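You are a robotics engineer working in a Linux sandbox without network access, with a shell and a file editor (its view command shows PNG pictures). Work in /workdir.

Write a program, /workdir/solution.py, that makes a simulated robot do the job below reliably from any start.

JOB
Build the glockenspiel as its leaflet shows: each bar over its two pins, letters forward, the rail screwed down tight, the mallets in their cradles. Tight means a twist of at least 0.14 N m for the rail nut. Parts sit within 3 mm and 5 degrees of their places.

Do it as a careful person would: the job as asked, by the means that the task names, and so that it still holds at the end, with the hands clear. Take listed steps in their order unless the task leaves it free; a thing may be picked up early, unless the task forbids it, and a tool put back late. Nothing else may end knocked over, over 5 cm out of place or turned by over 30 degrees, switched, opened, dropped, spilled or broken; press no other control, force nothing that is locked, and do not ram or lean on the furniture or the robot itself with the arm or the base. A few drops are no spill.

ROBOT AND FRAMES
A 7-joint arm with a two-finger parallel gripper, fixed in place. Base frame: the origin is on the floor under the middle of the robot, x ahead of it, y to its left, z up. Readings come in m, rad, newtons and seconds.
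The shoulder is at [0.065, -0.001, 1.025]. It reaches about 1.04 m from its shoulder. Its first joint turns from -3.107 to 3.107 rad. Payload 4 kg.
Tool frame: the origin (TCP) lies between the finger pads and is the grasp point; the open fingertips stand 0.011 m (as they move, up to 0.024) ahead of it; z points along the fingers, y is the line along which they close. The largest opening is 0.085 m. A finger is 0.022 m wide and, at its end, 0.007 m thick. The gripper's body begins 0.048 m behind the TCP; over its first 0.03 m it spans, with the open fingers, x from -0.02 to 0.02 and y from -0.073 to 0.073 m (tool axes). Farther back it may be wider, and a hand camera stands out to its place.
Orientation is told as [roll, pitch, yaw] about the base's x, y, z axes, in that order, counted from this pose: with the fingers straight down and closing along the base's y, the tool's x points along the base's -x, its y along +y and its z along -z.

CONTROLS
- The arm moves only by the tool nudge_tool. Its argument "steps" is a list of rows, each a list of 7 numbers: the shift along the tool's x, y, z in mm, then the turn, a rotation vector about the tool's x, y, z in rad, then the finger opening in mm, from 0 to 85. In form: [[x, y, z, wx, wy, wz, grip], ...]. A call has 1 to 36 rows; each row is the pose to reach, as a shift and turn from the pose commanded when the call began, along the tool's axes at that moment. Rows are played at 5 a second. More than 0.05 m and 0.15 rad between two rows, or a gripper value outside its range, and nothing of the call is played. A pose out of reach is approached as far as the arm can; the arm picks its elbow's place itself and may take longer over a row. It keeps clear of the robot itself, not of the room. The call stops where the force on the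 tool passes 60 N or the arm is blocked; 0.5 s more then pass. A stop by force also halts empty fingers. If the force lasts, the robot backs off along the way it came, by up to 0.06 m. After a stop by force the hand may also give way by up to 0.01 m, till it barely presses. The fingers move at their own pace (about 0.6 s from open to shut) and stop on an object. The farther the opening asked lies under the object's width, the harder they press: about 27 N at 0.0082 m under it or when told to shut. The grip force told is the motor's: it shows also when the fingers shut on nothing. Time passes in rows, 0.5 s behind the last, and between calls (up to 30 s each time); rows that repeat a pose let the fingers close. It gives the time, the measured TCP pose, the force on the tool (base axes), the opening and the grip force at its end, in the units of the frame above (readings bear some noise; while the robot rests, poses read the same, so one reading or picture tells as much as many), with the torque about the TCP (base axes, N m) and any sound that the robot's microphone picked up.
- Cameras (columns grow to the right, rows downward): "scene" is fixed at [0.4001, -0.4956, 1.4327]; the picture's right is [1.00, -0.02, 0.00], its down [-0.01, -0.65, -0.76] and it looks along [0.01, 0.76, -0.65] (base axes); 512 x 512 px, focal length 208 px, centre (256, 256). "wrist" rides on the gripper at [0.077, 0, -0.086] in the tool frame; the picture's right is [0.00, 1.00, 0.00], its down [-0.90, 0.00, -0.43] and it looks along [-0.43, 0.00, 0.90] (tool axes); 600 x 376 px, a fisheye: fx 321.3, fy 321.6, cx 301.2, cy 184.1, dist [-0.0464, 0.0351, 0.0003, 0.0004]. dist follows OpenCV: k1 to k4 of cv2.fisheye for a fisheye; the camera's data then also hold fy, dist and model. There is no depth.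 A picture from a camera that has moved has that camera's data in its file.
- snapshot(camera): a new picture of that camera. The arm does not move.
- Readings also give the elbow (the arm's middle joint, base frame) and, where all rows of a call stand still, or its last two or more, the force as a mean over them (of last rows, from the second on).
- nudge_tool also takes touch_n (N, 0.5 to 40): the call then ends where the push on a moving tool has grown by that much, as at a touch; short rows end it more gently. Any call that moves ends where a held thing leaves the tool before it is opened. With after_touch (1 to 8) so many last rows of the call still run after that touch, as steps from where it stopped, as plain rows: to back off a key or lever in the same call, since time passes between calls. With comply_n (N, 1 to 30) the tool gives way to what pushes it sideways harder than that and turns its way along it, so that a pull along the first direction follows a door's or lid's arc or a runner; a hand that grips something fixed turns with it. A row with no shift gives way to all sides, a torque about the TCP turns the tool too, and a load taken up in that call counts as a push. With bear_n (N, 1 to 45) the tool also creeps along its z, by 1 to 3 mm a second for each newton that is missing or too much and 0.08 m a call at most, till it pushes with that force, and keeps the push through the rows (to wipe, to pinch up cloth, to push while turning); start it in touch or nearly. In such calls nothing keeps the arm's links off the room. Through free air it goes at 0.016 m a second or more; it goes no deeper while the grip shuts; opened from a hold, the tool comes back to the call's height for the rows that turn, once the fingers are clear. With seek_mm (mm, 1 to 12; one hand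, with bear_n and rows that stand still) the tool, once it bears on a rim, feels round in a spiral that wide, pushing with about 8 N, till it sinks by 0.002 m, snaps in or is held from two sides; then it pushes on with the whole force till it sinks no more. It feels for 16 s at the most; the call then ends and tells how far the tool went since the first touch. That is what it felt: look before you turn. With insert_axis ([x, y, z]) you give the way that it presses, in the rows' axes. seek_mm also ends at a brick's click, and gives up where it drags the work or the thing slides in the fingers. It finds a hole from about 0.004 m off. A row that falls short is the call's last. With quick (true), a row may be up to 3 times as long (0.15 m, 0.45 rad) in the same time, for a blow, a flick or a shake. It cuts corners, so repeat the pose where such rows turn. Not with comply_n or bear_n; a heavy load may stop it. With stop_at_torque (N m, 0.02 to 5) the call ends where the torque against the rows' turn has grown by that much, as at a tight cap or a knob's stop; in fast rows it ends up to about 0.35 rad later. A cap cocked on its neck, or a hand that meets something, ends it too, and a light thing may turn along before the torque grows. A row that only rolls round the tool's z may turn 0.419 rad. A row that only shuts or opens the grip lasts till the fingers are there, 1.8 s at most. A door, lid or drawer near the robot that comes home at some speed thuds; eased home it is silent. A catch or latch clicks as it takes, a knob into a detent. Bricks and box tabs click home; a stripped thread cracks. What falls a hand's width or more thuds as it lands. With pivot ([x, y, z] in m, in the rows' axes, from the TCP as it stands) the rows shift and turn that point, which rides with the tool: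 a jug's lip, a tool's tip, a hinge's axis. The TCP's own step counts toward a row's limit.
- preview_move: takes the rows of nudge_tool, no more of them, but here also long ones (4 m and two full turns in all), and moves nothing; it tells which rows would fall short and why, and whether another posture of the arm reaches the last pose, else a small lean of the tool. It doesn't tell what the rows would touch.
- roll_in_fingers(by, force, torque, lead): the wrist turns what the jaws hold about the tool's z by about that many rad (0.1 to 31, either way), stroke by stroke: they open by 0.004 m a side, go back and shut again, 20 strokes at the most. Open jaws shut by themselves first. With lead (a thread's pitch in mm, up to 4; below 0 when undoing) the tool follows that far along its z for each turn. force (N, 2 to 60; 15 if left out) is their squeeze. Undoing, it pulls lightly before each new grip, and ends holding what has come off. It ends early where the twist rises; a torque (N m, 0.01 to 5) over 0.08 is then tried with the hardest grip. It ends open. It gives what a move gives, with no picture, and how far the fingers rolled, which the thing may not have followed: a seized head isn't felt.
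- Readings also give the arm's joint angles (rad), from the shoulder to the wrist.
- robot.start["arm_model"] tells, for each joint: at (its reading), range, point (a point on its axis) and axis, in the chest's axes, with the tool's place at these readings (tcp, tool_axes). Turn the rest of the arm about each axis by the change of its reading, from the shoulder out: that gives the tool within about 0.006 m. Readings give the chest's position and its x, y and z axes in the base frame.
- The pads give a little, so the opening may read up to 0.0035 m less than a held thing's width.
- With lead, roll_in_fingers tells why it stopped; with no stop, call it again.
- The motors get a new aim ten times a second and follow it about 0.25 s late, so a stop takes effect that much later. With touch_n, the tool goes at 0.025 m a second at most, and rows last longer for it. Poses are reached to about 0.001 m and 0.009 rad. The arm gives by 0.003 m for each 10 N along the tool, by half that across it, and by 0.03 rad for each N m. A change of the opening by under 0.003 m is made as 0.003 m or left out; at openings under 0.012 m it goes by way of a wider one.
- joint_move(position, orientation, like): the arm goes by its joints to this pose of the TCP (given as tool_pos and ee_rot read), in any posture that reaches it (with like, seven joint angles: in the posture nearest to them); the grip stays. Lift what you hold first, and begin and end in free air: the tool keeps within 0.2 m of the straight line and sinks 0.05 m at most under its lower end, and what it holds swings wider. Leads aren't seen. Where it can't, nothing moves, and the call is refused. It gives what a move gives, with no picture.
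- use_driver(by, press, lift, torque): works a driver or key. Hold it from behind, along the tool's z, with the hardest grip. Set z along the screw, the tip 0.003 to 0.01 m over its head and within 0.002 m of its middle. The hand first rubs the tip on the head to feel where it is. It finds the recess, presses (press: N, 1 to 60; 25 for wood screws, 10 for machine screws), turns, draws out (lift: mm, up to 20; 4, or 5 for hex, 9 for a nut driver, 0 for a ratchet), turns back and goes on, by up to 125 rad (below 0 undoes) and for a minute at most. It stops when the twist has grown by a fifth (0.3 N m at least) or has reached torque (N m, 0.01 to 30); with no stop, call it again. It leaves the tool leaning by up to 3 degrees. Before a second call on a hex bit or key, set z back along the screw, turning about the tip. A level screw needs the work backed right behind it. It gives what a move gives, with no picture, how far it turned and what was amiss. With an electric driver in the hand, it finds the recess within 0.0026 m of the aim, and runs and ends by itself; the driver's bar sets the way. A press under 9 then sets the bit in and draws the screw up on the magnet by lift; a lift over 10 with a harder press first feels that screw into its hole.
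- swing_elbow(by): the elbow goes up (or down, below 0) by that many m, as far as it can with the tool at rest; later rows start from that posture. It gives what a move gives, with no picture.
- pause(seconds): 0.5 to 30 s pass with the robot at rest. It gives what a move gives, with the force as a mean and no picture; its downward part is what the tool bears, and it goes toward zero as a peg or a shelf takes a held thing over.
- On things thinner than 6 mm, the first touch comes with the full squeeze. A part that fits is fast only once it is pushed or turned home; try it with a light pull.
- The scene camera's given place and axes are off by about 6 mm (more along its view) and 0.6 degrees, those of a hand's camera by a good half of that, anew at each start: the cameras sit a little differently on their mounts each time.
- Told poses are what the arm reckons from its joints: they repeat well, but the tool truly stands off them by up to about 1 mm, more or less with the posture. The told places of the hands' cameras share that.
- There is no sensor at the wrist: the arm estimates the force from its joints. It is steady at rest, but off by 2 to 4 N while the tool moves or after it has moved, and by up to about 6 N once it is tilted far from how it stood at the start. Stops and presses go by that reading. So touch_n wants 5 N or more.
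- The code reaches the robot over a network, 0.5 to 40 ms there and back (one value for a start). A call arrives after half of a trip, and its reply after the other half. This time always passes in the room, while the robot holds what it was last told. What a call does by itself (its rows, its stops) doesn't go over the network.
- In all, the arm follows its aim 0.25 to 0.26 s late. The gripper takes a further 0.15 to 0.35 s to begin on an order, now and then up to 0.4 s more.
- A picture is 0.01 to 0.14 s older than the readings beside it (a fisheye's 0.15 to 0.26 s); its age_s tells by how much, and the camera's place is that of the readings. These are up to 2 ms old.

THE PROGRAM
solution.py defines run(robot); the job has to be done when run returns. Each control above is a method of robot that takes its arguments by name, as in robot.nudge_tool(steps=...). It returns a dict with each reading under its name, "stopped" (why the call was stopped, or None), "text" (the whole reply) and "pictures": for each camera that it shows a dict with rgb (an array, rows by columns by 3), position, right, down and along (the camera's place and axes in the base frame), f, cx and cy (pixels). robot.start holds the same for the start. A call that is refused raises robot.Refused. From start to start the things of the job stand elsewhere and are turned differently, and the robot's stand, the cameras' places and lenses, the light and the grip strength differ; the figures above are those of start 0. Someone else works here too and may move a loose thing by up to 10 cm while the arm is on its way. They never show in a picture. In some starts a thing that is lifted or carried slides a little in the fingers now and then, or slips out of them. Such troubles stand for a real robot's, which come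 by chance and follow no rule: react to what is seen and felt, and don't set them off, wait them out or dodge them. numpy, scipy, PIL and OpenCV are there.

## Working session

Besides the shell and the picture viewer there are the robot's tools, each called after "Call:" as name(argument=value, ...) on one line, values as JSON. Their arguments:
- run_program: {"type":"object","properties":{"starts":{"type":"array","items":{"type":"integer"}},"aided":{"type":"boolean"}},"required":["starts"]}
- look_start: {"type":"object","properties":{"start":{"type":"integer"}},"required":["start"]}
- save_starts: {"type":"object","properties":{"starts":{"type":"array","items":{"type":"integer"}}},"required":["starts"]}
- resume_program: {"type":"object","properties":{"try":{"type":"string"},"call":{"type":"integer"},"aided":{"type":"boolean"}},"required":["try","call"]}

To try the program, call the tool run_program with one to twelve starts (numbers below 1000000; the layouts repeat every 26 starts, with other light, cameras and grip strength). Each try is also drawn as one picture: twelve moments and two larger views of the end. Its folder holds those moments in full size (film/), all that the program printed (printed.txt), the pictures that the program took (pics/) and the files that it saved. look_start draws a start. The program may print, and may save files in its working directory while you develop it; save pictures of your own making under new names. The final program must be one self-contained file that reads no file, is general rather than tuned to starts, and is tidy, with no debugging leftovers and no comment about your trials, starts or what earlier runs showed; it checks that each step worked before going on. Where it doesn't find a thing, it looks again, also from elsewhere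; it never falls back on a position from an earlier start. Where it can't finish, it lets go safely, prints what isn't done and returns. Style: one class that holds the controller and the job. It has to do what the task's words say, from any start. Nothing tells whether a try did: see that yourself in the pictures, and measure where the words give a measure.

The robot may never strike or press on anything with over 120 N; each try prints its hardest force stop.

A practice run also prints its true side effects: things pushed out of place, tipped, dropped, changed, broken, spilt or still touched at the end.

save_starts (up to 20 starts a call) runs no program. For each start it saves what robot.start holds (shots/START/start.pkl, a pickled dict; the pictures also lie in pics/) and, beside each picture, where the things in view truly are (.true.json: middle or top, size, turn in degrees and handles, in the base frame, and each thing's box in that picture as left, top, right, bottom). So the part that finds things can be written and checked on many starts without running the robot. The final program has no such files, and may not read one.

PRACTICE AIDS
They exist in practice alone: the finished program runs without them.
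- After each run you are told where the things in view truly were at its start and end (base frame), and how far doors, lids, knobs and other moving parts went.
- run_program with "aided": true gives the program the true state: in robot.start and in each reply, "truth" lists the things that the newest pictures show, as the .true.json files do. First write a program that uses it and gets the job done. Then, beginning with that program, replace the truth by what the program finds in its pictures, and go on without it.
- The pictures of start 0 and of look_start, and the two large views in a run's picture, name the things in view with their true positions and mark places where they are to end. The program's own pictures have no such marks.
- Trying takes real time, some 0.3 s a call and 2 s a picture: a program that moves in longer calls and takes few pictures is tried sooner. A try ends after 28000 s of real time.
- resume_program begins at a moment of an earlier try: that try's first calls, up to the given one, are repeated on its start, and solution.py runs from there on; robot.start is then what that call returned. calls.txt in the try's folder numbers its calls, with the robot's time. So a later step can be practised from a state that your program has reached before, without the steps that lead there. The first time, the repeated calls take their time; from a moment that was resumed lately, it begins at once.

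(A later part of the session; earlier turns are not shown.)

```bash
cd /workdir/dev; cat p2_find.py
```

```text
    # ---------------------------------------------------------------- finding things

    def overhead(self, view):
        """The picture laid flat on a plane just over the table, with a way back to places."""
        if 'overhead' not in view:
            eye, level = view['camera'][:3, 3], self.table + 15 * MM
            cell = max(eye[2] - level, 0.12) / 240
            steps = np.arange(-360, 361) * cell
            pixels = self.project(view, np.stack(np.broadcast_arrays(eye[0] + steps, eye[1] + steps[:, None], level), -1))
            image = self.sample(view['image'], pixels)

            def place(at, z):
                return eye + (np.r_[eye[:2] + (np.array(at) - 360) * cell, level] - eye) * (eye[2] - z) / (eye[2] - level)

            hsv = cv2.cvtColor(cv2.GaussianBlur(image, (0, 0), 1.0) + 2, cv2.COLOR_RGB2HSV)
            view['overhead'] = SimpleNamespace(
                cell=cell, place=place, hue=hsv[..., 0], saturation=hsv[..., 1], tones=np.log(image + 8),
                shade=np.log(image.mean(2) + 4), seen=self.visible(view, pixels))
        return view['overhead']

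    def blobs(self, view, hues, size, z):
        """Poses of patches that have about these hues and this length and width."""
        plan, found = self.overhead(view), []
        (length, width), low = size, hues[0]
        coloured = plan.seen & ((plan.hue - low) % 360 < hues[1] - low)
        disc = [cv2.getStructuringElement(cv2.MORPH_ELLIPSE, (2 * round(r / plan.cell) + 1,) * 2)
                for r in (min(width / 6, 6 * MM), min(width / 4, 8 * MM))]
        for least in (0.72, 0.56, 0.44, 0.36, 0.29, 0.22):
            mask = (coloured & (plan.saturation > least)).astype(np.uint8)
            mask = cv2.morphologyEx(cv2.morphologyEx(mask, cv2.MORPH_CLOSE, disc[0]), cv2.MORPH_OPEN, disc[1])
            for contour in cv2.findContours(mask, cv2.RETR_LIST, cv2.CHAIN_APPROX_SIMPLE)[0]:
                middle, sides, angle = cv2.minAreaRect(contour)
                long = max(sides) * plan.cell
                if not 0.7 * length < long < 1.2 * length:
                    continue
                moments = cv2.moments(contour)
                if not 0.55 * width < moments['m00'] * plan.cell ** 2 / long < 1.15 * width + 10 * MM:
                    continue
                yaw = np.radians(angle) + (sides[1] > sides[0]) * np.pi / 2
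                if width < 10 * MM:
                    across = np.array([-np.sin(yaw), np.cos(yaw)])
                    middle += across * (across @ (np.array([moments['m10'], moments['m01']]) / moments['m00'] - middle))
                missing = (length - long) / 2
                for along in (0, missing, -missing) if missing > 5 * MM else (0,):
                    guess = flat(plan.place(middle, z), yaw) @ pose((along, 0, 0))
                    if all(np.linalg.norm(guess[:3, 3] - other[:3, 3]) > 3 * MM for other in found):
                        found.append(guess)
        return found

    def ribbons(self, view, size, z):
        """Poses of pairs of straight edges of this length and width, for things on a like colour."""
        plan, found = self.overhead(view), []
        cell = np.linalg.norm(plan.place((1, 0), z) - plan.place((0, 0), z))
        slope = cv2.Scharr(plan.tones, -1, 1, 0) + 1j * cv2.Scharr(plan.tones, -1, 0, 1)
        grain = -(slope ** 2).sum(2) / ((np.abs(slope) ** 2).sum(2) + 3) * plan.seen
        length, half = round(size[0] / cell), round(size[1] / 2 / cell)
        for yaw in np.arange(0, np.pi, 0.02):
            turn = cv2.getRotationMatrix2D((360, 360), np.degrees(yaw), 1)
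            along = cv2.warpAffine((grain * np.exp(-2j * yaw)).real.astype(np.float32), turn, grain.shape)
            run = cv2.blur(along, (length, 2))
            score = np.minimum(np.roll(run, half, 0), np.roll(run, -half, 0))
            for row, column in np.argwhere((score > 0.25) & (score == cv2.dilate(score, np.ones((5, 41))))):
                found.append((score[row, column], plan.place(cv2.invertAffineTransform(turn) @ (column, row, 1), z), yaw))
        best = []
        for _, place, yaw in sorted(found, key=lambda entry: -entry[0]):
            if len(best) < 10 and all((np.abs(apply(inv(other), place)[:2]) > (20 * MM, 3 * MM)).any() for other in best):
                best.append(flat(place, yaw))
        return [guess @ pose((along, 0, 0)) for guess in best for along in (0, -10 * MM, 10 * MM)]

    def dark_spots(self, view, z, bored):
        """Places of dark spots of a nut's or a mallet head's size: with a darker middle, or else just grey."""
        plan = self.overhead(view)
        fine, bore, body, around = (cv2.GaussianBlur(plan.shade, (0, 0), s * MM / plan.cell) for s in (1.2, 3, 6, 12))
        clear = cv2.erode(plan.seen.astype(np.uint8), np.ones((round(16 * MM / plan.cell),) * 2)) > 0
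        dark = np.maximum(around - body + 0.02, 0) * clear
        score = np.sqrt(np.maximum(bore - fine, 0) * dark) if bored else dark
        peaks = (score == cv2.dilate(score, np.ones((11, 11)))) & (score > 0.03)
        rows, columns = np.nonzero(peaks & (bored | (plan.saturation < 0.35)))
        return [plan.place((columns[k], rows[k]), z) for k in np.argsort(-score[rows, columns])[:40 if bored else 10]]

    def shafts(self, view, z):
        """Poses of mallets: from each dark spot, the directions with the clearest pair of straight edges."""
        plan, found = self.overhead(view), []
        yaws, run = np.arange(0, 2 * np.pi, 0.01), np.linspace(25 * MM, HEAD_X - TAIL_X, 60)
        origin = plan.place((0, 0), z)
        cell = plan.place((1, 0), z)[0] - origin[0]
        for head in self.dark_spots(view, z, bored=False):
            tones = []
            for side in np.array([0, -2, 2]) * SHAFT_RADIUS:
                points = complex(*(head - origin)[:2]) + np.exp(1j * yaws)[:, None] * (1j * side - run)
                tones.append(self.sample(plan.tones, np.stack([points.real, points.imag], -1) / cell)[..., :2].mean(2))
            score = np.clip(tones[0] - np.maximum(*tones[1:]), -0.1, 0.15).mean(1)
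            if score.max() > 0.03:
                found.append(flat(head, yaws[score.argmax()]) @ pose((-HEAD_X, 0, 0)))
        return found

    def colours(self, view, place, xs, ys, z):
        """The colours at points of a thing; they are NaN where it is out of view."""
        pixels = self.project(view, apply(place, np.column_stack([a.ravel() for a in np.broadcast_arrays(xs, ys, z)])))
        return np.where(self.visible(view, pixels)[:, None], self.sample(view['image'], pixels) + 2, np.nan)

    def support(self, view, outline, place, hidden=()):
        """The points of an outline that are in view, in its own axes, which of them have an edge
        that stands out of the picture's grain, and which mark how far along its x the thing lies."""
        points, slopes, offset, contrast, _ = self.edges(view, outline, place, 2, hidden)
        found = (np.abs(offset) < 1.2) & (contrast > max(4, 1.1 * view['grain']))
        return apply(inv(place), points), found, np.abs(unit(slopes) @ place[:3, 0]) > 0.35

    def agreement(self, view, part, place):
        """How well a picture bears out a part's outline, its ends and holes above all, from 0 to 1."""
        points, found, crosswise = self.support(view, part.outline, place)
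        if part.kind == 'nut':
            return found.sum() / (len(found) + 2)
        ends = [found[crosswise & (side * points[:, 0] > 0)] for side in (1, -1)[:1 if part.kind == 'mallet' else 2]]
        ends = [end.mean() for end in ends if len(end) > 5]
        return (found.mean() + 2 * min(ends)) / 3 if ends else 0.0

    def shows(self, view, part, place):
        """Whether a picture takes in most of a part's place, from near by and from above."""
        sight = view['camera'][:3, 3] - place[:3, 3]
        seen = ~np.isnan(self.colours(view, place, np.linspace(-0.9, 0.9, 11) * part.half[0], 0, 0)[:, 0])
        enough = {'nut': seen.all(), 'mallet': seen[-1]}.get(part.kind, seen[0] or seen[-1]) and seen.mean() > 0.5
        return enough and np.linalg.norm(sight) < 0.45 and unit(sight)[2] > 0.6

    def likeness(self, view, part, place):
        """How much a picture looks like a part at a pose, from 0 to 1."""
        if part.kind == 'nut' and part.on_edge:
            angles = np.arange(12) * np.pi / 6
            body, around = (self.colours(view, place, x * np.cos(angles), y * np.sin(angles), 0)
                            for x, y in ((3 * MM, 7 * MM), (16 * MM, 18 * MM)))
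            if np.isnan(body).any() or np.isnan(around).all():
                return 0.0
            flaws = [(np.median(body) / np.nanmedian(around) - 0.8) / 0.2, (hue_and_saturation(body)[1] - 0.33) / 0.2,
                     (0.87 - self.agreement(view, part, place)) / 0.45]
            return float(np.clip(1 - max(flaws), 0, 1))
        if part.kind == 'nut':
            angles, radii = np.arange(12) * np.pi / 6, np.array([[0.7], [5.2], [6.8], [8.4]]) * MM
            seen = self.colours(view, place, radii * np.cos(angles), radii * np.sin(angles), NUT_HEIGHT / 2)
            if np.isnan(seen[:12]).any():
                return 0.0
            low, face, high = np.nanpercentile(seen[12:].mean(1), [8, 50, 92])
            bore, patchy = seen[:12].mean() / face, ((high - low) / face - 0.2) / 0.35
            flaws = [(bore - 0.4) / 0.4, min(patchy, 3 * bore), (hue_and_saturation(seen[12:])[1] - 0.33) / 0.2]
            return float(np.clip(1 - max(flaws), 0, 1))
        run = np.linspace(-0.4, 0.4, 15)[:, None] * part.length
        face = self.colours(view, place, run, np.array([-0.25, 0.25]) * part.width, 0)
        if np.isnan(face).all():
            return 0.0
        (hue, saturation), face = hue_and_saturation(face), np.nanmedian(face, 0)
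        if (hue - part.hues[0] + 12) % 360 > part.hues[1] - part.hues[0] + 24 or saturation < 0.15:
            return 0.0
        if part.kind == 'mallet':
            spread = np.array([-4, 0, 4]) * MM
            plain = np.median(self.colours(view, place, HEAD_X + spread[:, None], spread, 0)) > 0.6 * face.mean()
        else:
            axis, sight = np.eye(3)[1 if part.on_edge else 2], unit(apply(inv(place), view['camera'][:3, 3]))
            hole, side = STUD_X if part.kind == 'rail' else NODE * part.length, np.sign(sight) * axis * part.half
            holes, beside = (self.colours(view, place, [-x, x], *side[1:]) for x in (hole, hole - 8 * MM))
            plain = (np.linalg.norm(holes - beside, axis=1) < 0.2 * np.linalg.norm(beside, axis=1)).any()
            plain &= abs(sight @ axis) > 0.5
        return self.agreement(view, part, place) * (0.3 if plain else 1)

    def letter_end(self, views, part, place):
        """Toward 1 if a bar's letter is at its end toward -x, toward -1 if at the other, about 0 if none shows."""
        ink, run, across = [], np.linspace(0.34, 0.45, 9)[:, None] * part.length, np.linspace(-5, 5, 9) * MM
        for view in views:
            ends = np.array([self.colours(view, place, side * run, across, BAR_HEIGHT / 2) for side in (-1, 1)])
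            if not np.isnan(ends).any():
                face = np.median(ends, (0, 1))
                plain, white = np.percentile(ends[..., np.argmin(face)], (30, 92), 1)
                ink.append((white - plain) / face.max())
        near, far = np.mean(ink, 0) if ink else (0, 0)
        return (near - far) / (near + far + 0.05)

    def guesses(self, view, part, astray):
        """Rough poses for a part. One that has gone astray may lie on the frame, at any of its heights."""
        heights = np.array([3, 16, 29, 42]) * MM + part.half[2] if astray else np.array([part.rest])
        size, eye, middle = (part.length, part.width), view['camera'][:3, 3], self.table + heights.mean()
        if part.kind == 'mallet':
            found = self.shafts(view, middle) if astray else []
            yield from (mat @ pose((0, MAT_MALLET_Y, part.rest)) for mat in self.mats)
        elif part.kind != 'nut':
            found = self.blobs(view, part.hues, size, middle)
            found += self.ribbons(view, size, middle) if astray and part.kind == 'rail' else []
        elif part.on_edge:
            found = [flat(spot, yaw) for spot in self.dark_spots(view, middle, False) for yaw in np.arange(6) * np.pi / 6]
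        else:
            found = [flat(spot - part.half * UP) for spot in self.dark_spots(view, middle + part.half[2], True)]
        for guess, z in product(found, self.table + heights):
            guess = shifted(guess, (eye - guess[:3, 3]) * (z - middle) / (eye[2] - middle))
            if z < self.table + 25 * MM or (np.abs(apply(inv(self.frame), guess[:3, 3])) < PLATE + 0.04)[:2].all():
                yield guess

    def judge(self, views, part, place):
        """A part's likeness over all pictures that show it; those that have it in their middle count most."""
        total, weight = 0.0, 0.1
        for view in views:
            if self.shows(view, part, place):
                nearby = self.fit([view], part.outline, place, (1.5, 1.5, 0.5, 0, 0, 10), (3, 2))[0]
                share = unit(apply(inv(view['camera']), place[:3, 3]))[2] ** 6
                total += share * max(self.likeness(view, part, there) for there in (place, nearby))
                weight += share
        return total / weight

    def vacant(self, part, place):
        """Whether a pose for a part is not that of another part, or inside one."""
        ends = np.array([[-1], [1]]) * part.half * (1, 0, 0) * (part.kind != 'nut')
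        twins = [self.place_of(other) for other in self.kit
                 if other.kind == part.kind and other is not part and other.pose is not None]
        if any(np.abs(apply(twin, ends) - apply(place, ends))[:, :2].max() < 8 * MM for twin in twins if part.kind != 'bar'):
            return False
        obstacles = self.obstacles(part)
        return clearance([(place, part.half * 0.5)], [obstacles[0], *self.others(part), obstacles[-1]]) > -1 * MM

    def search(self, views, part, astray=False):
        """The poses at which pictures show a part, with their likeness, the likeliest first."""
        found, tip = [], 100 if astray else 10
        for view in views:
            for guess in self.guesses(view, part, astray):
                if not self.shows(view, part, guess) or any(gap(guess, other)[0] < 8 * MM and mark > 0.8
                                                            for mark, other in found):
                    continue
                if part.kind in ('bar', 'rail'):
                    guess = self.fit([view], part.outline, guess, (8, 8, 5, tip / 2, tip / 2, 100))[0]
                elif part.kind == 'mallet':
                    guess = self.fit([view], part.outline, guess, (6, 3, 2, 0, 5, 20), (5, 3, 2)[astray:])[0]
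                elif part.on_edge:
                    guess = max((self.fit([view], part.outline, guess, (5, 5, 0, 0, 0, 300), reaches)
                                 for reaches in ((12, 8, 5, 3, 2), (6, 4, 2))), key=lambda fit: fit[1])[0]
                elif self.likeness(view, part, guess) > 0.15:
                    guess = self.fit([view], part.outline, guess, (2, 2, 0, 0, 0, 0), (3, 2))[0]
                if self.likeness(view, part, guess) < 0.5:
                    continue
                showing = [other for other in views if other is view or self.shows(other, part, guess)]
                slack = {'nut': (3, 3, 3, 0, 0, 60), 'mallet': (5, 5, 4, 0, tip, 30)}.get(part.kind, (5, 5, 4, tip, tip, 30))
                if astray:
                    starts = [(guess, slack, (8, 6, 4, 3, 2)), (guess, slack, (3, 2))]
                else:
                    level = flat((*guess[:2, 3], self.table + part.rest), yaw_of(guess))
                    starts = [(guess, slack, (6, 4, 3, 2)), (level, np.multiply(slack, (1, 1, 0, 0, 0, 1)), (6, 4, 3, 2))]
                places = [self.fit(showing, part.outline, *start)[0] for start in starts]
                found += [(self.judge(views, part, place), place) for place in places if self.vacant(part, place)]
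        return sorted(found, key=lambda entry: -entry[0])

    def find_leaflet(self, views):
        """The leaflet stands behind the frame; it matters only as a thing to keep clear of."""
        hidden, best = placed(self.frame, frame_boxes()), 0.15
        for x, y, yaw in product(np.linspace(-0.12, 0.12, 7), (0.135, 0.16, 0.185), (-0.05, 0.05)):
            place = self.fit(views, leaflet_outline, self.frame @ flat((x, y, 0), yaw), (20, 20, 0, 0, 0, 50),
                             (24, 14, 8, 4), hidden)[0]
            found = [self.edges(view, leaflet_outline, place, 4, hidden) for view in views]
            points, _, offset, contrast, _ = (np.concatenate(column) for column in zip(*found))
            sides, clear = points[:, 2] > self.table + MM, contrast ** 2 / (contrast ** 2 + 100) * (np.abs(offset) < 3)
            share = np.prod([clear[group].sum() / (group.sum() + 5) for group in (sides, ~sides)])
            if share > best:
                self.leaflet, best = place, share
```

```bash
cd /workdir/dev; cat p3_cal.py; cat dbg.py drop.py mk.sh py.sh an.sh tl.sh
```

```text
    # ---------------------------------------------------------------- getting ready

    def spot_frame(self, view):
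        """The frame's pose, if a picture shows it."""
        fits = [self.fit([view], frame_outline, guess @ flat((0, 0, -PLATE[2]), turn), (15, 15, 15, 5, 5, 100),
                         (10, 6, 4, 3, 2, 1.5), self.on_frame(guess @ flat((0, 0, -PLATE[2]), turn)))
                for guess in self.blobs(view, (15, 45), 2 * PLATE[:2], self.table + PLATE[2]) for turn in (0, np.pi)]
        place, share = max(fits, key=lambda fit: fit[1], default=(None, 0))
        return flat(place[:3, 3], yaw_of(place)) if share > 0.75 else None

    def find_frame(self):
        """Looks round from high above the table."""
        for radius, lean in ((0.45, 0.65), (0.55, 0.8), (0.4, 0.4)):
            for bearing in np.radians([30, 0, 60, -30, 90]):
                tool = self.perch(bearing, radius, lean)
                self.unwind(tool)
                self.move(tool, opening=0.085, rest=2)
                self.frame = self.spot_frame(self.look())
                if self.frame is not None:
                    return
        raise Setback('the frame is not to be seen')

    def calibrate(self):
        """Finds how the camera sits on the hand, from views of the frame that have to agree, and its colour cast."""
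        sightings = []
        for eye, turn, lean in (((0, 60, 270), 0, 0.1), ((-40, 40, 200), 1.2, 0), ((10, 30, 205), 1.45, 0.55),
                                ((0, 60, 190), 0, 0), ((-10, 30, 205), -1.45, 0.55), ((40, 40, 200), -1.2, 0)):
            tool = hand((0, 0, 0), yaw_of(self.frame) + np.pi / 2 + turn, lean)
            tool = shifted(tool, apply(self.frame, np.array(eye) * MM) - (tool @ self.mount)[:3, 3])
            self.travel(shifted(tool, -1.2 * self.frame[:3, 1] * max(0, self.stretch(tool) - 0.71)))
            view = self.look()
            place, share = self.fit([view], frame_outline, self.frame, (8, 8, 8, 10, 10, 30), (16, 10, 6, 4, 3, 2, 1.5))
            if share < 0.7:
                raise Setback('the frame is not where it was seen')
            sightings.append((view, place))
            self.frame = flat(place[:3, 3], yaw_of(place))
        points = np.array([(x, y, 0.025) for x in (-0.12, 0.12) for y in (-0.05, 0.07)])

        def misfit(p):
            trim, frame = pose(p[:3], p[3:6]), apply(flat(p[6:9], p[9]), points)
            errors = [apply(view['told'] @ trim @ inv(view['camera']) @ place, points) - frame for view, place in sightings]
            return np.r_[np.ravel(errors) / (0.8 * MM), p[:3] / (4 * MM), p[3:6] / 0.007]

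        best = least_squares(misfit, np.r_[np.zeros(6), self.frame[:3, 3], yaw_of(self.frame)], x_scale=MM)
        if best.fun[:-6].std() > 1:
            raise Setback('the views of the frame do not agree')
        self.trim, self.frame, self.table = pose(best.x[:3], best.x[3:6]), flat(best.x[6:9], best.x[9]), best.x[8]
        wood = np.nanmedian(np.vstack([self.colours(view, place, np.linspace(-0.14, 0.14, 15)[:, None],
                                                    np.linspace(-0.1, -0.04, 7), PLATE[2]) for view, place in sightings]), 0)
        self.balance *= PLATE_COLOUR / wood * wood.sum() / PLATE_COLOUR.sum()

    def survey(self, distance, shift):
        """Pictures of the whole table round the frame."""
        spots = [(120, -140), (330, -140), (330, 10), (330, 170), (120, 110),
                 (-120, 110), (-330, 170), (-330, 10), (-330, -140), (-120, -140)]
        views = [self.look_at(apply(self.frame, (x * MM * (1 + 3 * shift), y * MM + shift, 0)), distance, 8 * shift)
                 for x, y in spots]
        if self.leaflet is None:
            self.find_leaflet([view for view in views[2:8] if view])
        return [view for view in views if view]

    def take_stock(self):
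        """Finds the parts and the mats under the bars, and gives each nut the nearer stud."""
        for distance, shift in SURVEYS:
            views = self.survey(distance, shift)
            for part in self.kit:
                for mark, place in self.search(views, part)[:1] if part.pose is None else ():
                    if mark > 0.45:
                        showing = [view for view in views if self.shows(view, part, place)]
                        self.note(showing, part, self.level(showing, part, place, 5 * MM))
                        self.mats = self.find_mats()
            if self.leaflet is not None and all(part.pose is not None for part in self.kit):
                break
        left, right = (part for part in self.kit if part.kind == 'nut')
        if left.pose is not None and right.pose is not None and (right.pose - left.pose)[:3, 3] @ self.frame[:3, 0] < 0:
            left.pose, right.pose = right.pose, left.pose

    def find_mats(self):
        """The poses of the mats, from the row of bars on either side of the frame."""
        bars = [inv(self.frame) @ part.pose for part in self.kit if part.kind == 'bar' and part.pose is not None]
        rows = [np.array([bar for bar in bars if side * bar[0, 3] > 0]) for side in (-1, 1)]
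        return [self.frame @ flat((*row[:, :2, 3].mean(0), 0), np.median(-np.arctan(row[:, 0, 0] / row[:, 1, 0])))
                @ pose((0, -MAT_BARS_Y, 0)) for row in rows if len(row) > 2]

    # ---------------------------------------------------------------- keeping track

    def note(self, views, part, place):
        """Takes a pose for a part, a bar's with its letter at the proper end if that is to be seen."""
        part.pose = place
        if part.kind == 'bar':
            letter = self.letter_end(views, part, place)
            part.pose, part.face_down = place @ flat((0, 0, 0), np.pi * (letter < 0)), abs(letter) < 0.5

    def close_views(self, part, place):
        """Three pictures of a place from different sides."""
        distance = 0.16 + 0.17 * part.length
        views = [self.look_at(place[:3, 3], distance, turn, slant) for turn, slant in ((0.9, 0.4), (-0.9, 0.4), (0, -0.4))]
        return [view for view in views if view]

    def level(self, views, part, place, within):
        """A part's pose as lying level on the table, a mat, its rest there or the plate, if it nearly does."""
        beyond = [((np.abs(apply(inv(under), place[:3, 3])) - size)[:2].max(), size[2])
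                  for under, size in [(self.frame, PLATE)] + [(mat, MAT) for mat in self.mats]]
        floors = [top for out, top in beyond if out < 15 * MM] + ([0] if min(beyond)[0] > -15 * MM else [])
        rests = [floor + part.half[2] for floor in floors]
        if part.kind in ('bar', 'mallet') and beyond[0][0] > 0:
            rests.append(part.rest)
        height = place[2, 3] - self.table
        rest = min(rests, key=lambda rest: abs(rest - height))
        if abs(rest - height) > within or abs(place[2, 0]) * part.half[0] > within:
            return place
        sight = np.mean([view['camera'][:3, 3] for view in views] or [place[:3, 3] + UP], 0) - place[:3, 3]
        place = flat(place[:3, 3] + sight * (rest - height) / sight[2], yaw_of(place))
        return self.fit(views, part.outline, place, (3, 3, 0, 0, 0, 30), (5, 3, 2, 1.5))[0]

    def settle(self, views, part, place):
        """The likeness and the pose of a part in close pictures: level, unless a free fit is clearly better."""
        slack = {'nut': (3, 3, 6, 120, 120, 60), 'mallet': (6, 5, 8, 0, 80, 60)}.get(part.kind, (6, 5, 8, 120, 100, 60))
        starts = [(0, 0), (0, 4)] + [(roll, 0) for roll in (-0.6, 0.6) if part.kind in ('bar', 'rail')]
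        fits = [self.fit(views, part.outline, place @ pose(turn=(roll, 0, 0)), slack, (14, 10, 7, 5, 3, 2, 1.5)[skip:])
                for roll, skip in starts]
        free = max(fits, key=lambda fit: fit[1] + 0.02 * (fit is fits[0]))[0]
        if part.kind == 'mallet':
            free = flat(free[:3, 3], yaw_of(free)) @ pose(turn=(0, -np.arcsin(free[2, 0]), 0))
        level = self.level(views, part, free, (20 if part.kind == 'nut' else 8) * MM)
        corners = box_points(part.half, 1)
        near = np.abs(apply(free, corners) - apply(level, corners))[:, 2].max() < (3 if part.kind == 'nut' else 1.5) * MM
        shares = [self.fit(views, part.outline, place, (0.1, 0.1, 0.1, 0, 0, 0), (2,))[1] for place in (free, level)]
        place = level if near or shares[0] < shares[1] + 0.06 else free
        return self.judge(views, part, place), place

    def examine(self, part, guess):
        """Looks closely whether a part lies at a pose or near it, and notes just how."""
        for _ in range(2):
            part.pose = guess
            views = self.close_views(part, guess)
            found = [(*(self.settle(views, part, guess) if views else (0, guess)), part.forms[part.on_edge])]
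            for form in part.forms:
                if max(mark for mark, _, _ in found) < 0.75:
                    vars(part).update(form)
                    found += [(*self.settle(views, part, place), form) for _, place in self.search(views, part, astray=True)[:2]]
            mark, place, form = max(found, key=lambda entry: entry[0])
            vars(part).update(form, pose=None)
            print(part.name, 'examined', fmt(inv(self.frame) @ place), np.round([f[0] for f in found], 2), 'EDGE' * part.on_edge)  # DEV
            if mark < 0.5 or not self.vacant(part, place):
                return False
            self.note(views, part, place)
            if gap(guess, place)[0] < 30 * MM:
                break
            guess = part.pose
        return True

    def locate(self, part):
        """Finds a part anew: where it last was, round that place, or anywhere on the table."""
        def sweeps():
            if last is not None:
                middle = np.r_[last[:2, 3], self.table]
                views = [self.look_at(middle + self.frame[:3, :3] @ by, 0.27, turn)
                         for by, turn in (((0, -0.06, 0), 0), ((-0.07, 0.04, 0), 0.4), ((0.07, 0.04, 0), -0.4))]
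                yield [view for view in views if view]
            for distance, shift in SURVEYS:
                yield self.survey(distance, shift)

        last = part.pose
        if last is not None and self.examine(part, last):
            return
        for views in sweeps():
            for form in part.forms:
                vars(part).update(form)
                for mark, place in self.search(views, part, astray=True)[:2]:
                    vars(part).update(form)
                    if mark > 0.4 and self.examine(part, place):
                        return
        raise Failure(f'the {part.name} is not to be seen')

    def on_frame(self, frame):
        """Boxes round the parts that are in their places; those of bars take in the pins."""
        return [box for part in self.kit if part.done
                for box in bulk(part, frame @ part.seat) + [(frame @ part.seat, np.r_[part.half[0], 3 * MM, 8 * MM])] * (part.kind == 'bar')]

    def follow_frame(self, views, hidden=()):
        """The frame is loose, so its pose is renewed from each picture that aims a part at it."""
        hidden = [*hidden, *self.on_frame(self.frame)]
        place, share = self.fit(views, frame_outline, self.frame, (3, 3, 0.7, 1.5, 1.5, 15), (10, 6, 4, 3, 2, 1.5), hidden)
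        print('   frame', fmt(inv(self.frame) @ place), round(share, 2))  # DEV
        if share < 0.45:
            raise Setback('the frame is not where it was')
        self.frame = flat((*place[:2, 3], self.table), yaw_of(place))
        return place

    def check_frame(self):
        """Looks from high above whether the frame still stands where it stood."""
        view = self.look_at(self.frame[:3, 3], 0.34)
        place = view and self.spot_frame(view)
        if place is not None:
            self.frame = flat((*place[:2, 3], self.table), yaw_of(place))


import pickle, time
def fmt(a):
    e=Rotation.from_matrix(a[:3,:3]).as_euler('xyz')
    return f"{np.round(a[:3,3]*1e3,2)} {np.round(np.degrees(e),2)}"
def draw(b,view,things,scale=2):
    im=cv2.resize((255*(view['image'][...,::-1]/255)**0.7).astype(np.uint8),None,fx=scale,fy=scale,interpolation=cv2.INTER_CUBIC)
    for outline,place in things:
        P=apply(place,outline(apply(inv(place),view['camera'][:3,3]))[:,:3])
        for u in b.project(view,P):
            u=(u+.5)*scale-.5
            if abs(u).max()<5000: cv2.circle(im,(int(u[0]*16),int(u[1]*16)),12,(0,255,0),-1,cv2.LINE_AA,4)
    return im
def state(b,tag=''):
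    r=b.reading
    print(tag,'t',r['time_s'],'tool',fmt(inv(b.frame)@b.tool) if b.frame is not None else r['tool_pos'],'F',r.get('mean force',r['ft_force']),'T',r['ft_torque'],'w',r['width'],r['gripper_force'],(r['stopped'] or '')[:90],[l for l in r['text'].split('\n') if ':' not in l or l.startswith(('sound','heard','roll'))])

import hashlib, inspect
LOG=[]
_look=Builder.look
def _logged(self):
    r=self.robot.snapshot(camera='wrist'); v=self.view_of(r['pictures']['wrist'])
    tags=[f.function for f in inspect.stack(0)[1:6] if f.function not in('<listcomp>','build','run')]
    LOG.append(dict({k:x for k,x in v.items() if k not in('rgb','image')},md5=hashlib.md5(np.ascontiguousarray(v['rgb']).tobytes()).hexdigest(),tags=tags,truth=r.get('truth'),
        frame=self.frame,trim=self.trim,held=None if self.part is None else self.held.copy(),part=getattr(self.part,'name',None),t=self.reading['time_s'],joints=self.reading['joint angles'],
        poses={p.name:p.pose for p in self.kit},done=[p.name for p in self.kit if p.done],leaflet=self.leaflet,mats=list(self.mats),balance=self.balance.copy()))
    return v
Builder.look=_logged
_print=print
OUT=open('dev.txt','w') if __name__!='sol_off' else None
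def print(*a):
    _print(f"{B[0].reading['time_s']:.0f}|{len(LOG)-1}",*a,file=OUT,flush=True) if B else _print(*a)
B=[]
def run(robot):
    np.set_printoptions(suppress=True,linewidth=200)
    B.append(Builder(robot))
    try: B[0].build()
    finally: pickle.dump(LOG,open('log.pkl','wb')); _print('left',[p.name for p in B[0].kit if not p.done])
def resumed(robot,run,i):
    np.set_printoptions(suppress=True,linewidth=200)
    s=int(run.split('start')[-1]); st=pickle.load(open(f'/workdir/shots/{s%26}/start.pkl','rb'))
    robot.start.setdefault('arm_model',st['arm_model'])
    b=Builder(robot); B.append(b); LL=pickle.load(open(f'/workdir/runs/{run}/log.pkl','rb')); v=LL[i]
    b.frame=v['frame']; b.trim=v['trim']; b.table=b.frame[2,3]; b.leaflet=v['leaflet']; b.held=v['held']
    for p in b.kit:
        p.pose=v['poses'][p.name]; p.done=p.name in v['done']
        if p.name==v['part']: b.part=p; b.opening=0.0
    v0=[v for v in LL if v['tags'][0]=='approach'][0]
    if 'mats' in v: b.mats=v['mats']; b.balance=v['balance']
    else:
        keep=[p.pose for p in b.kit]
        for p in b.kit: p.pose=v0['poses'][p.name]
        b.mats=b.find_mats()
        for p,k in zip(b.kit,keep): p.pose=k
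    return b
_play=Builder.play; DROPS={}; RNG=np.random.default_rng(int(time.time()))
def _dropping(self,poses,opening=None,**k):
    p=self.part
    if p is not None and len(poses)>8 and [f.function for f in inspect.stack(0)[1:4]]==['move','travel','aim_at_seat']:
        n=DROPS.setdefault(p.name,int(RNG.random()<0.4) if p.kind=='bar' else 2 if p.kind=='rail' else 1)
        if n:
            DROPS[p.name]-=1; j=int(RNG.integers(1,len(poses)-3,2).max()); _play(self,poses[:j]); _play(self,poses[j:j+5]+poses[j:j+5][-1:],p.width+0.02); self.set_fingers(0.0)
            return 'TEST DROP'
    return _play(self,poses,opening,**k)
Builder.play=_dropping
#!/bin/bash
# mk.sh extra files... : builds solution.py
cd /workdir/dev
(cat p0_head.py; echo; echo; cat p1_motion.py; echo; for f in p2_find.py p3_cal.py "$@"; do cat $f; echo; done) > ../solution.py
python -c "import ast;ast.parse(open('/workdir/solution.py').read())"
#!/bin/bash
cd /workdir/dev; (echo "from t_set import *"; echo "import builtins; P=builtins.print; np.set_printoptions(precision=2)"; cat) > /tmp/a_$$.py; PYTHONPATH=/workdir/dev:$PYTHONPATH OMP_NUM_THREADS=1 OPENBLAS_NUM_THREADS=1 python -u -W ignore /tmp/a_$$.py; rm /tmp/a_$$.py
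#!/bin/bash
for r in /workdir/runs/$1; do f=$r/dev.txt; [ -f $f ] || f=$r/printed.txt; echo "== $(basename $r)"; grep -E "The |Stopped|SHORT|LAG|FLIP|screw|Not done|Trace|Error" $f | sed "s/ 0.0 \(0.0 \)*/ .. /g; s/the arm stopped on its way: //; s/; the commanded.*//" | cut -c1-${2:-150} | awk -F'|' '{k=$2; sub(/^[0-9]+ /,"",k); if(k!=p) print; p=k}'; done
#!/bin/bash
# tl.sh RUN from to [width]
awk -F'|' -v a=${2:-0} -v b=${3:-9999} '{split($2,x," "); if (x[1]>=a && x[1]<=b) print $2}' /workdir/runs/$1/dev.txt | grep -v "   frame\|  hold\|ELBOW\|gripped" | sed 's/  */ /g; s/\[ /[/g; s/ 0.0 \(0.0 \)*/ .. /g; s/\([0-9][0-9]\)\.[0-9]*/\1/g; s/-0\. /0 /g; s/the arm stopped on its way: //' | cut -c1-${4:-130}
```

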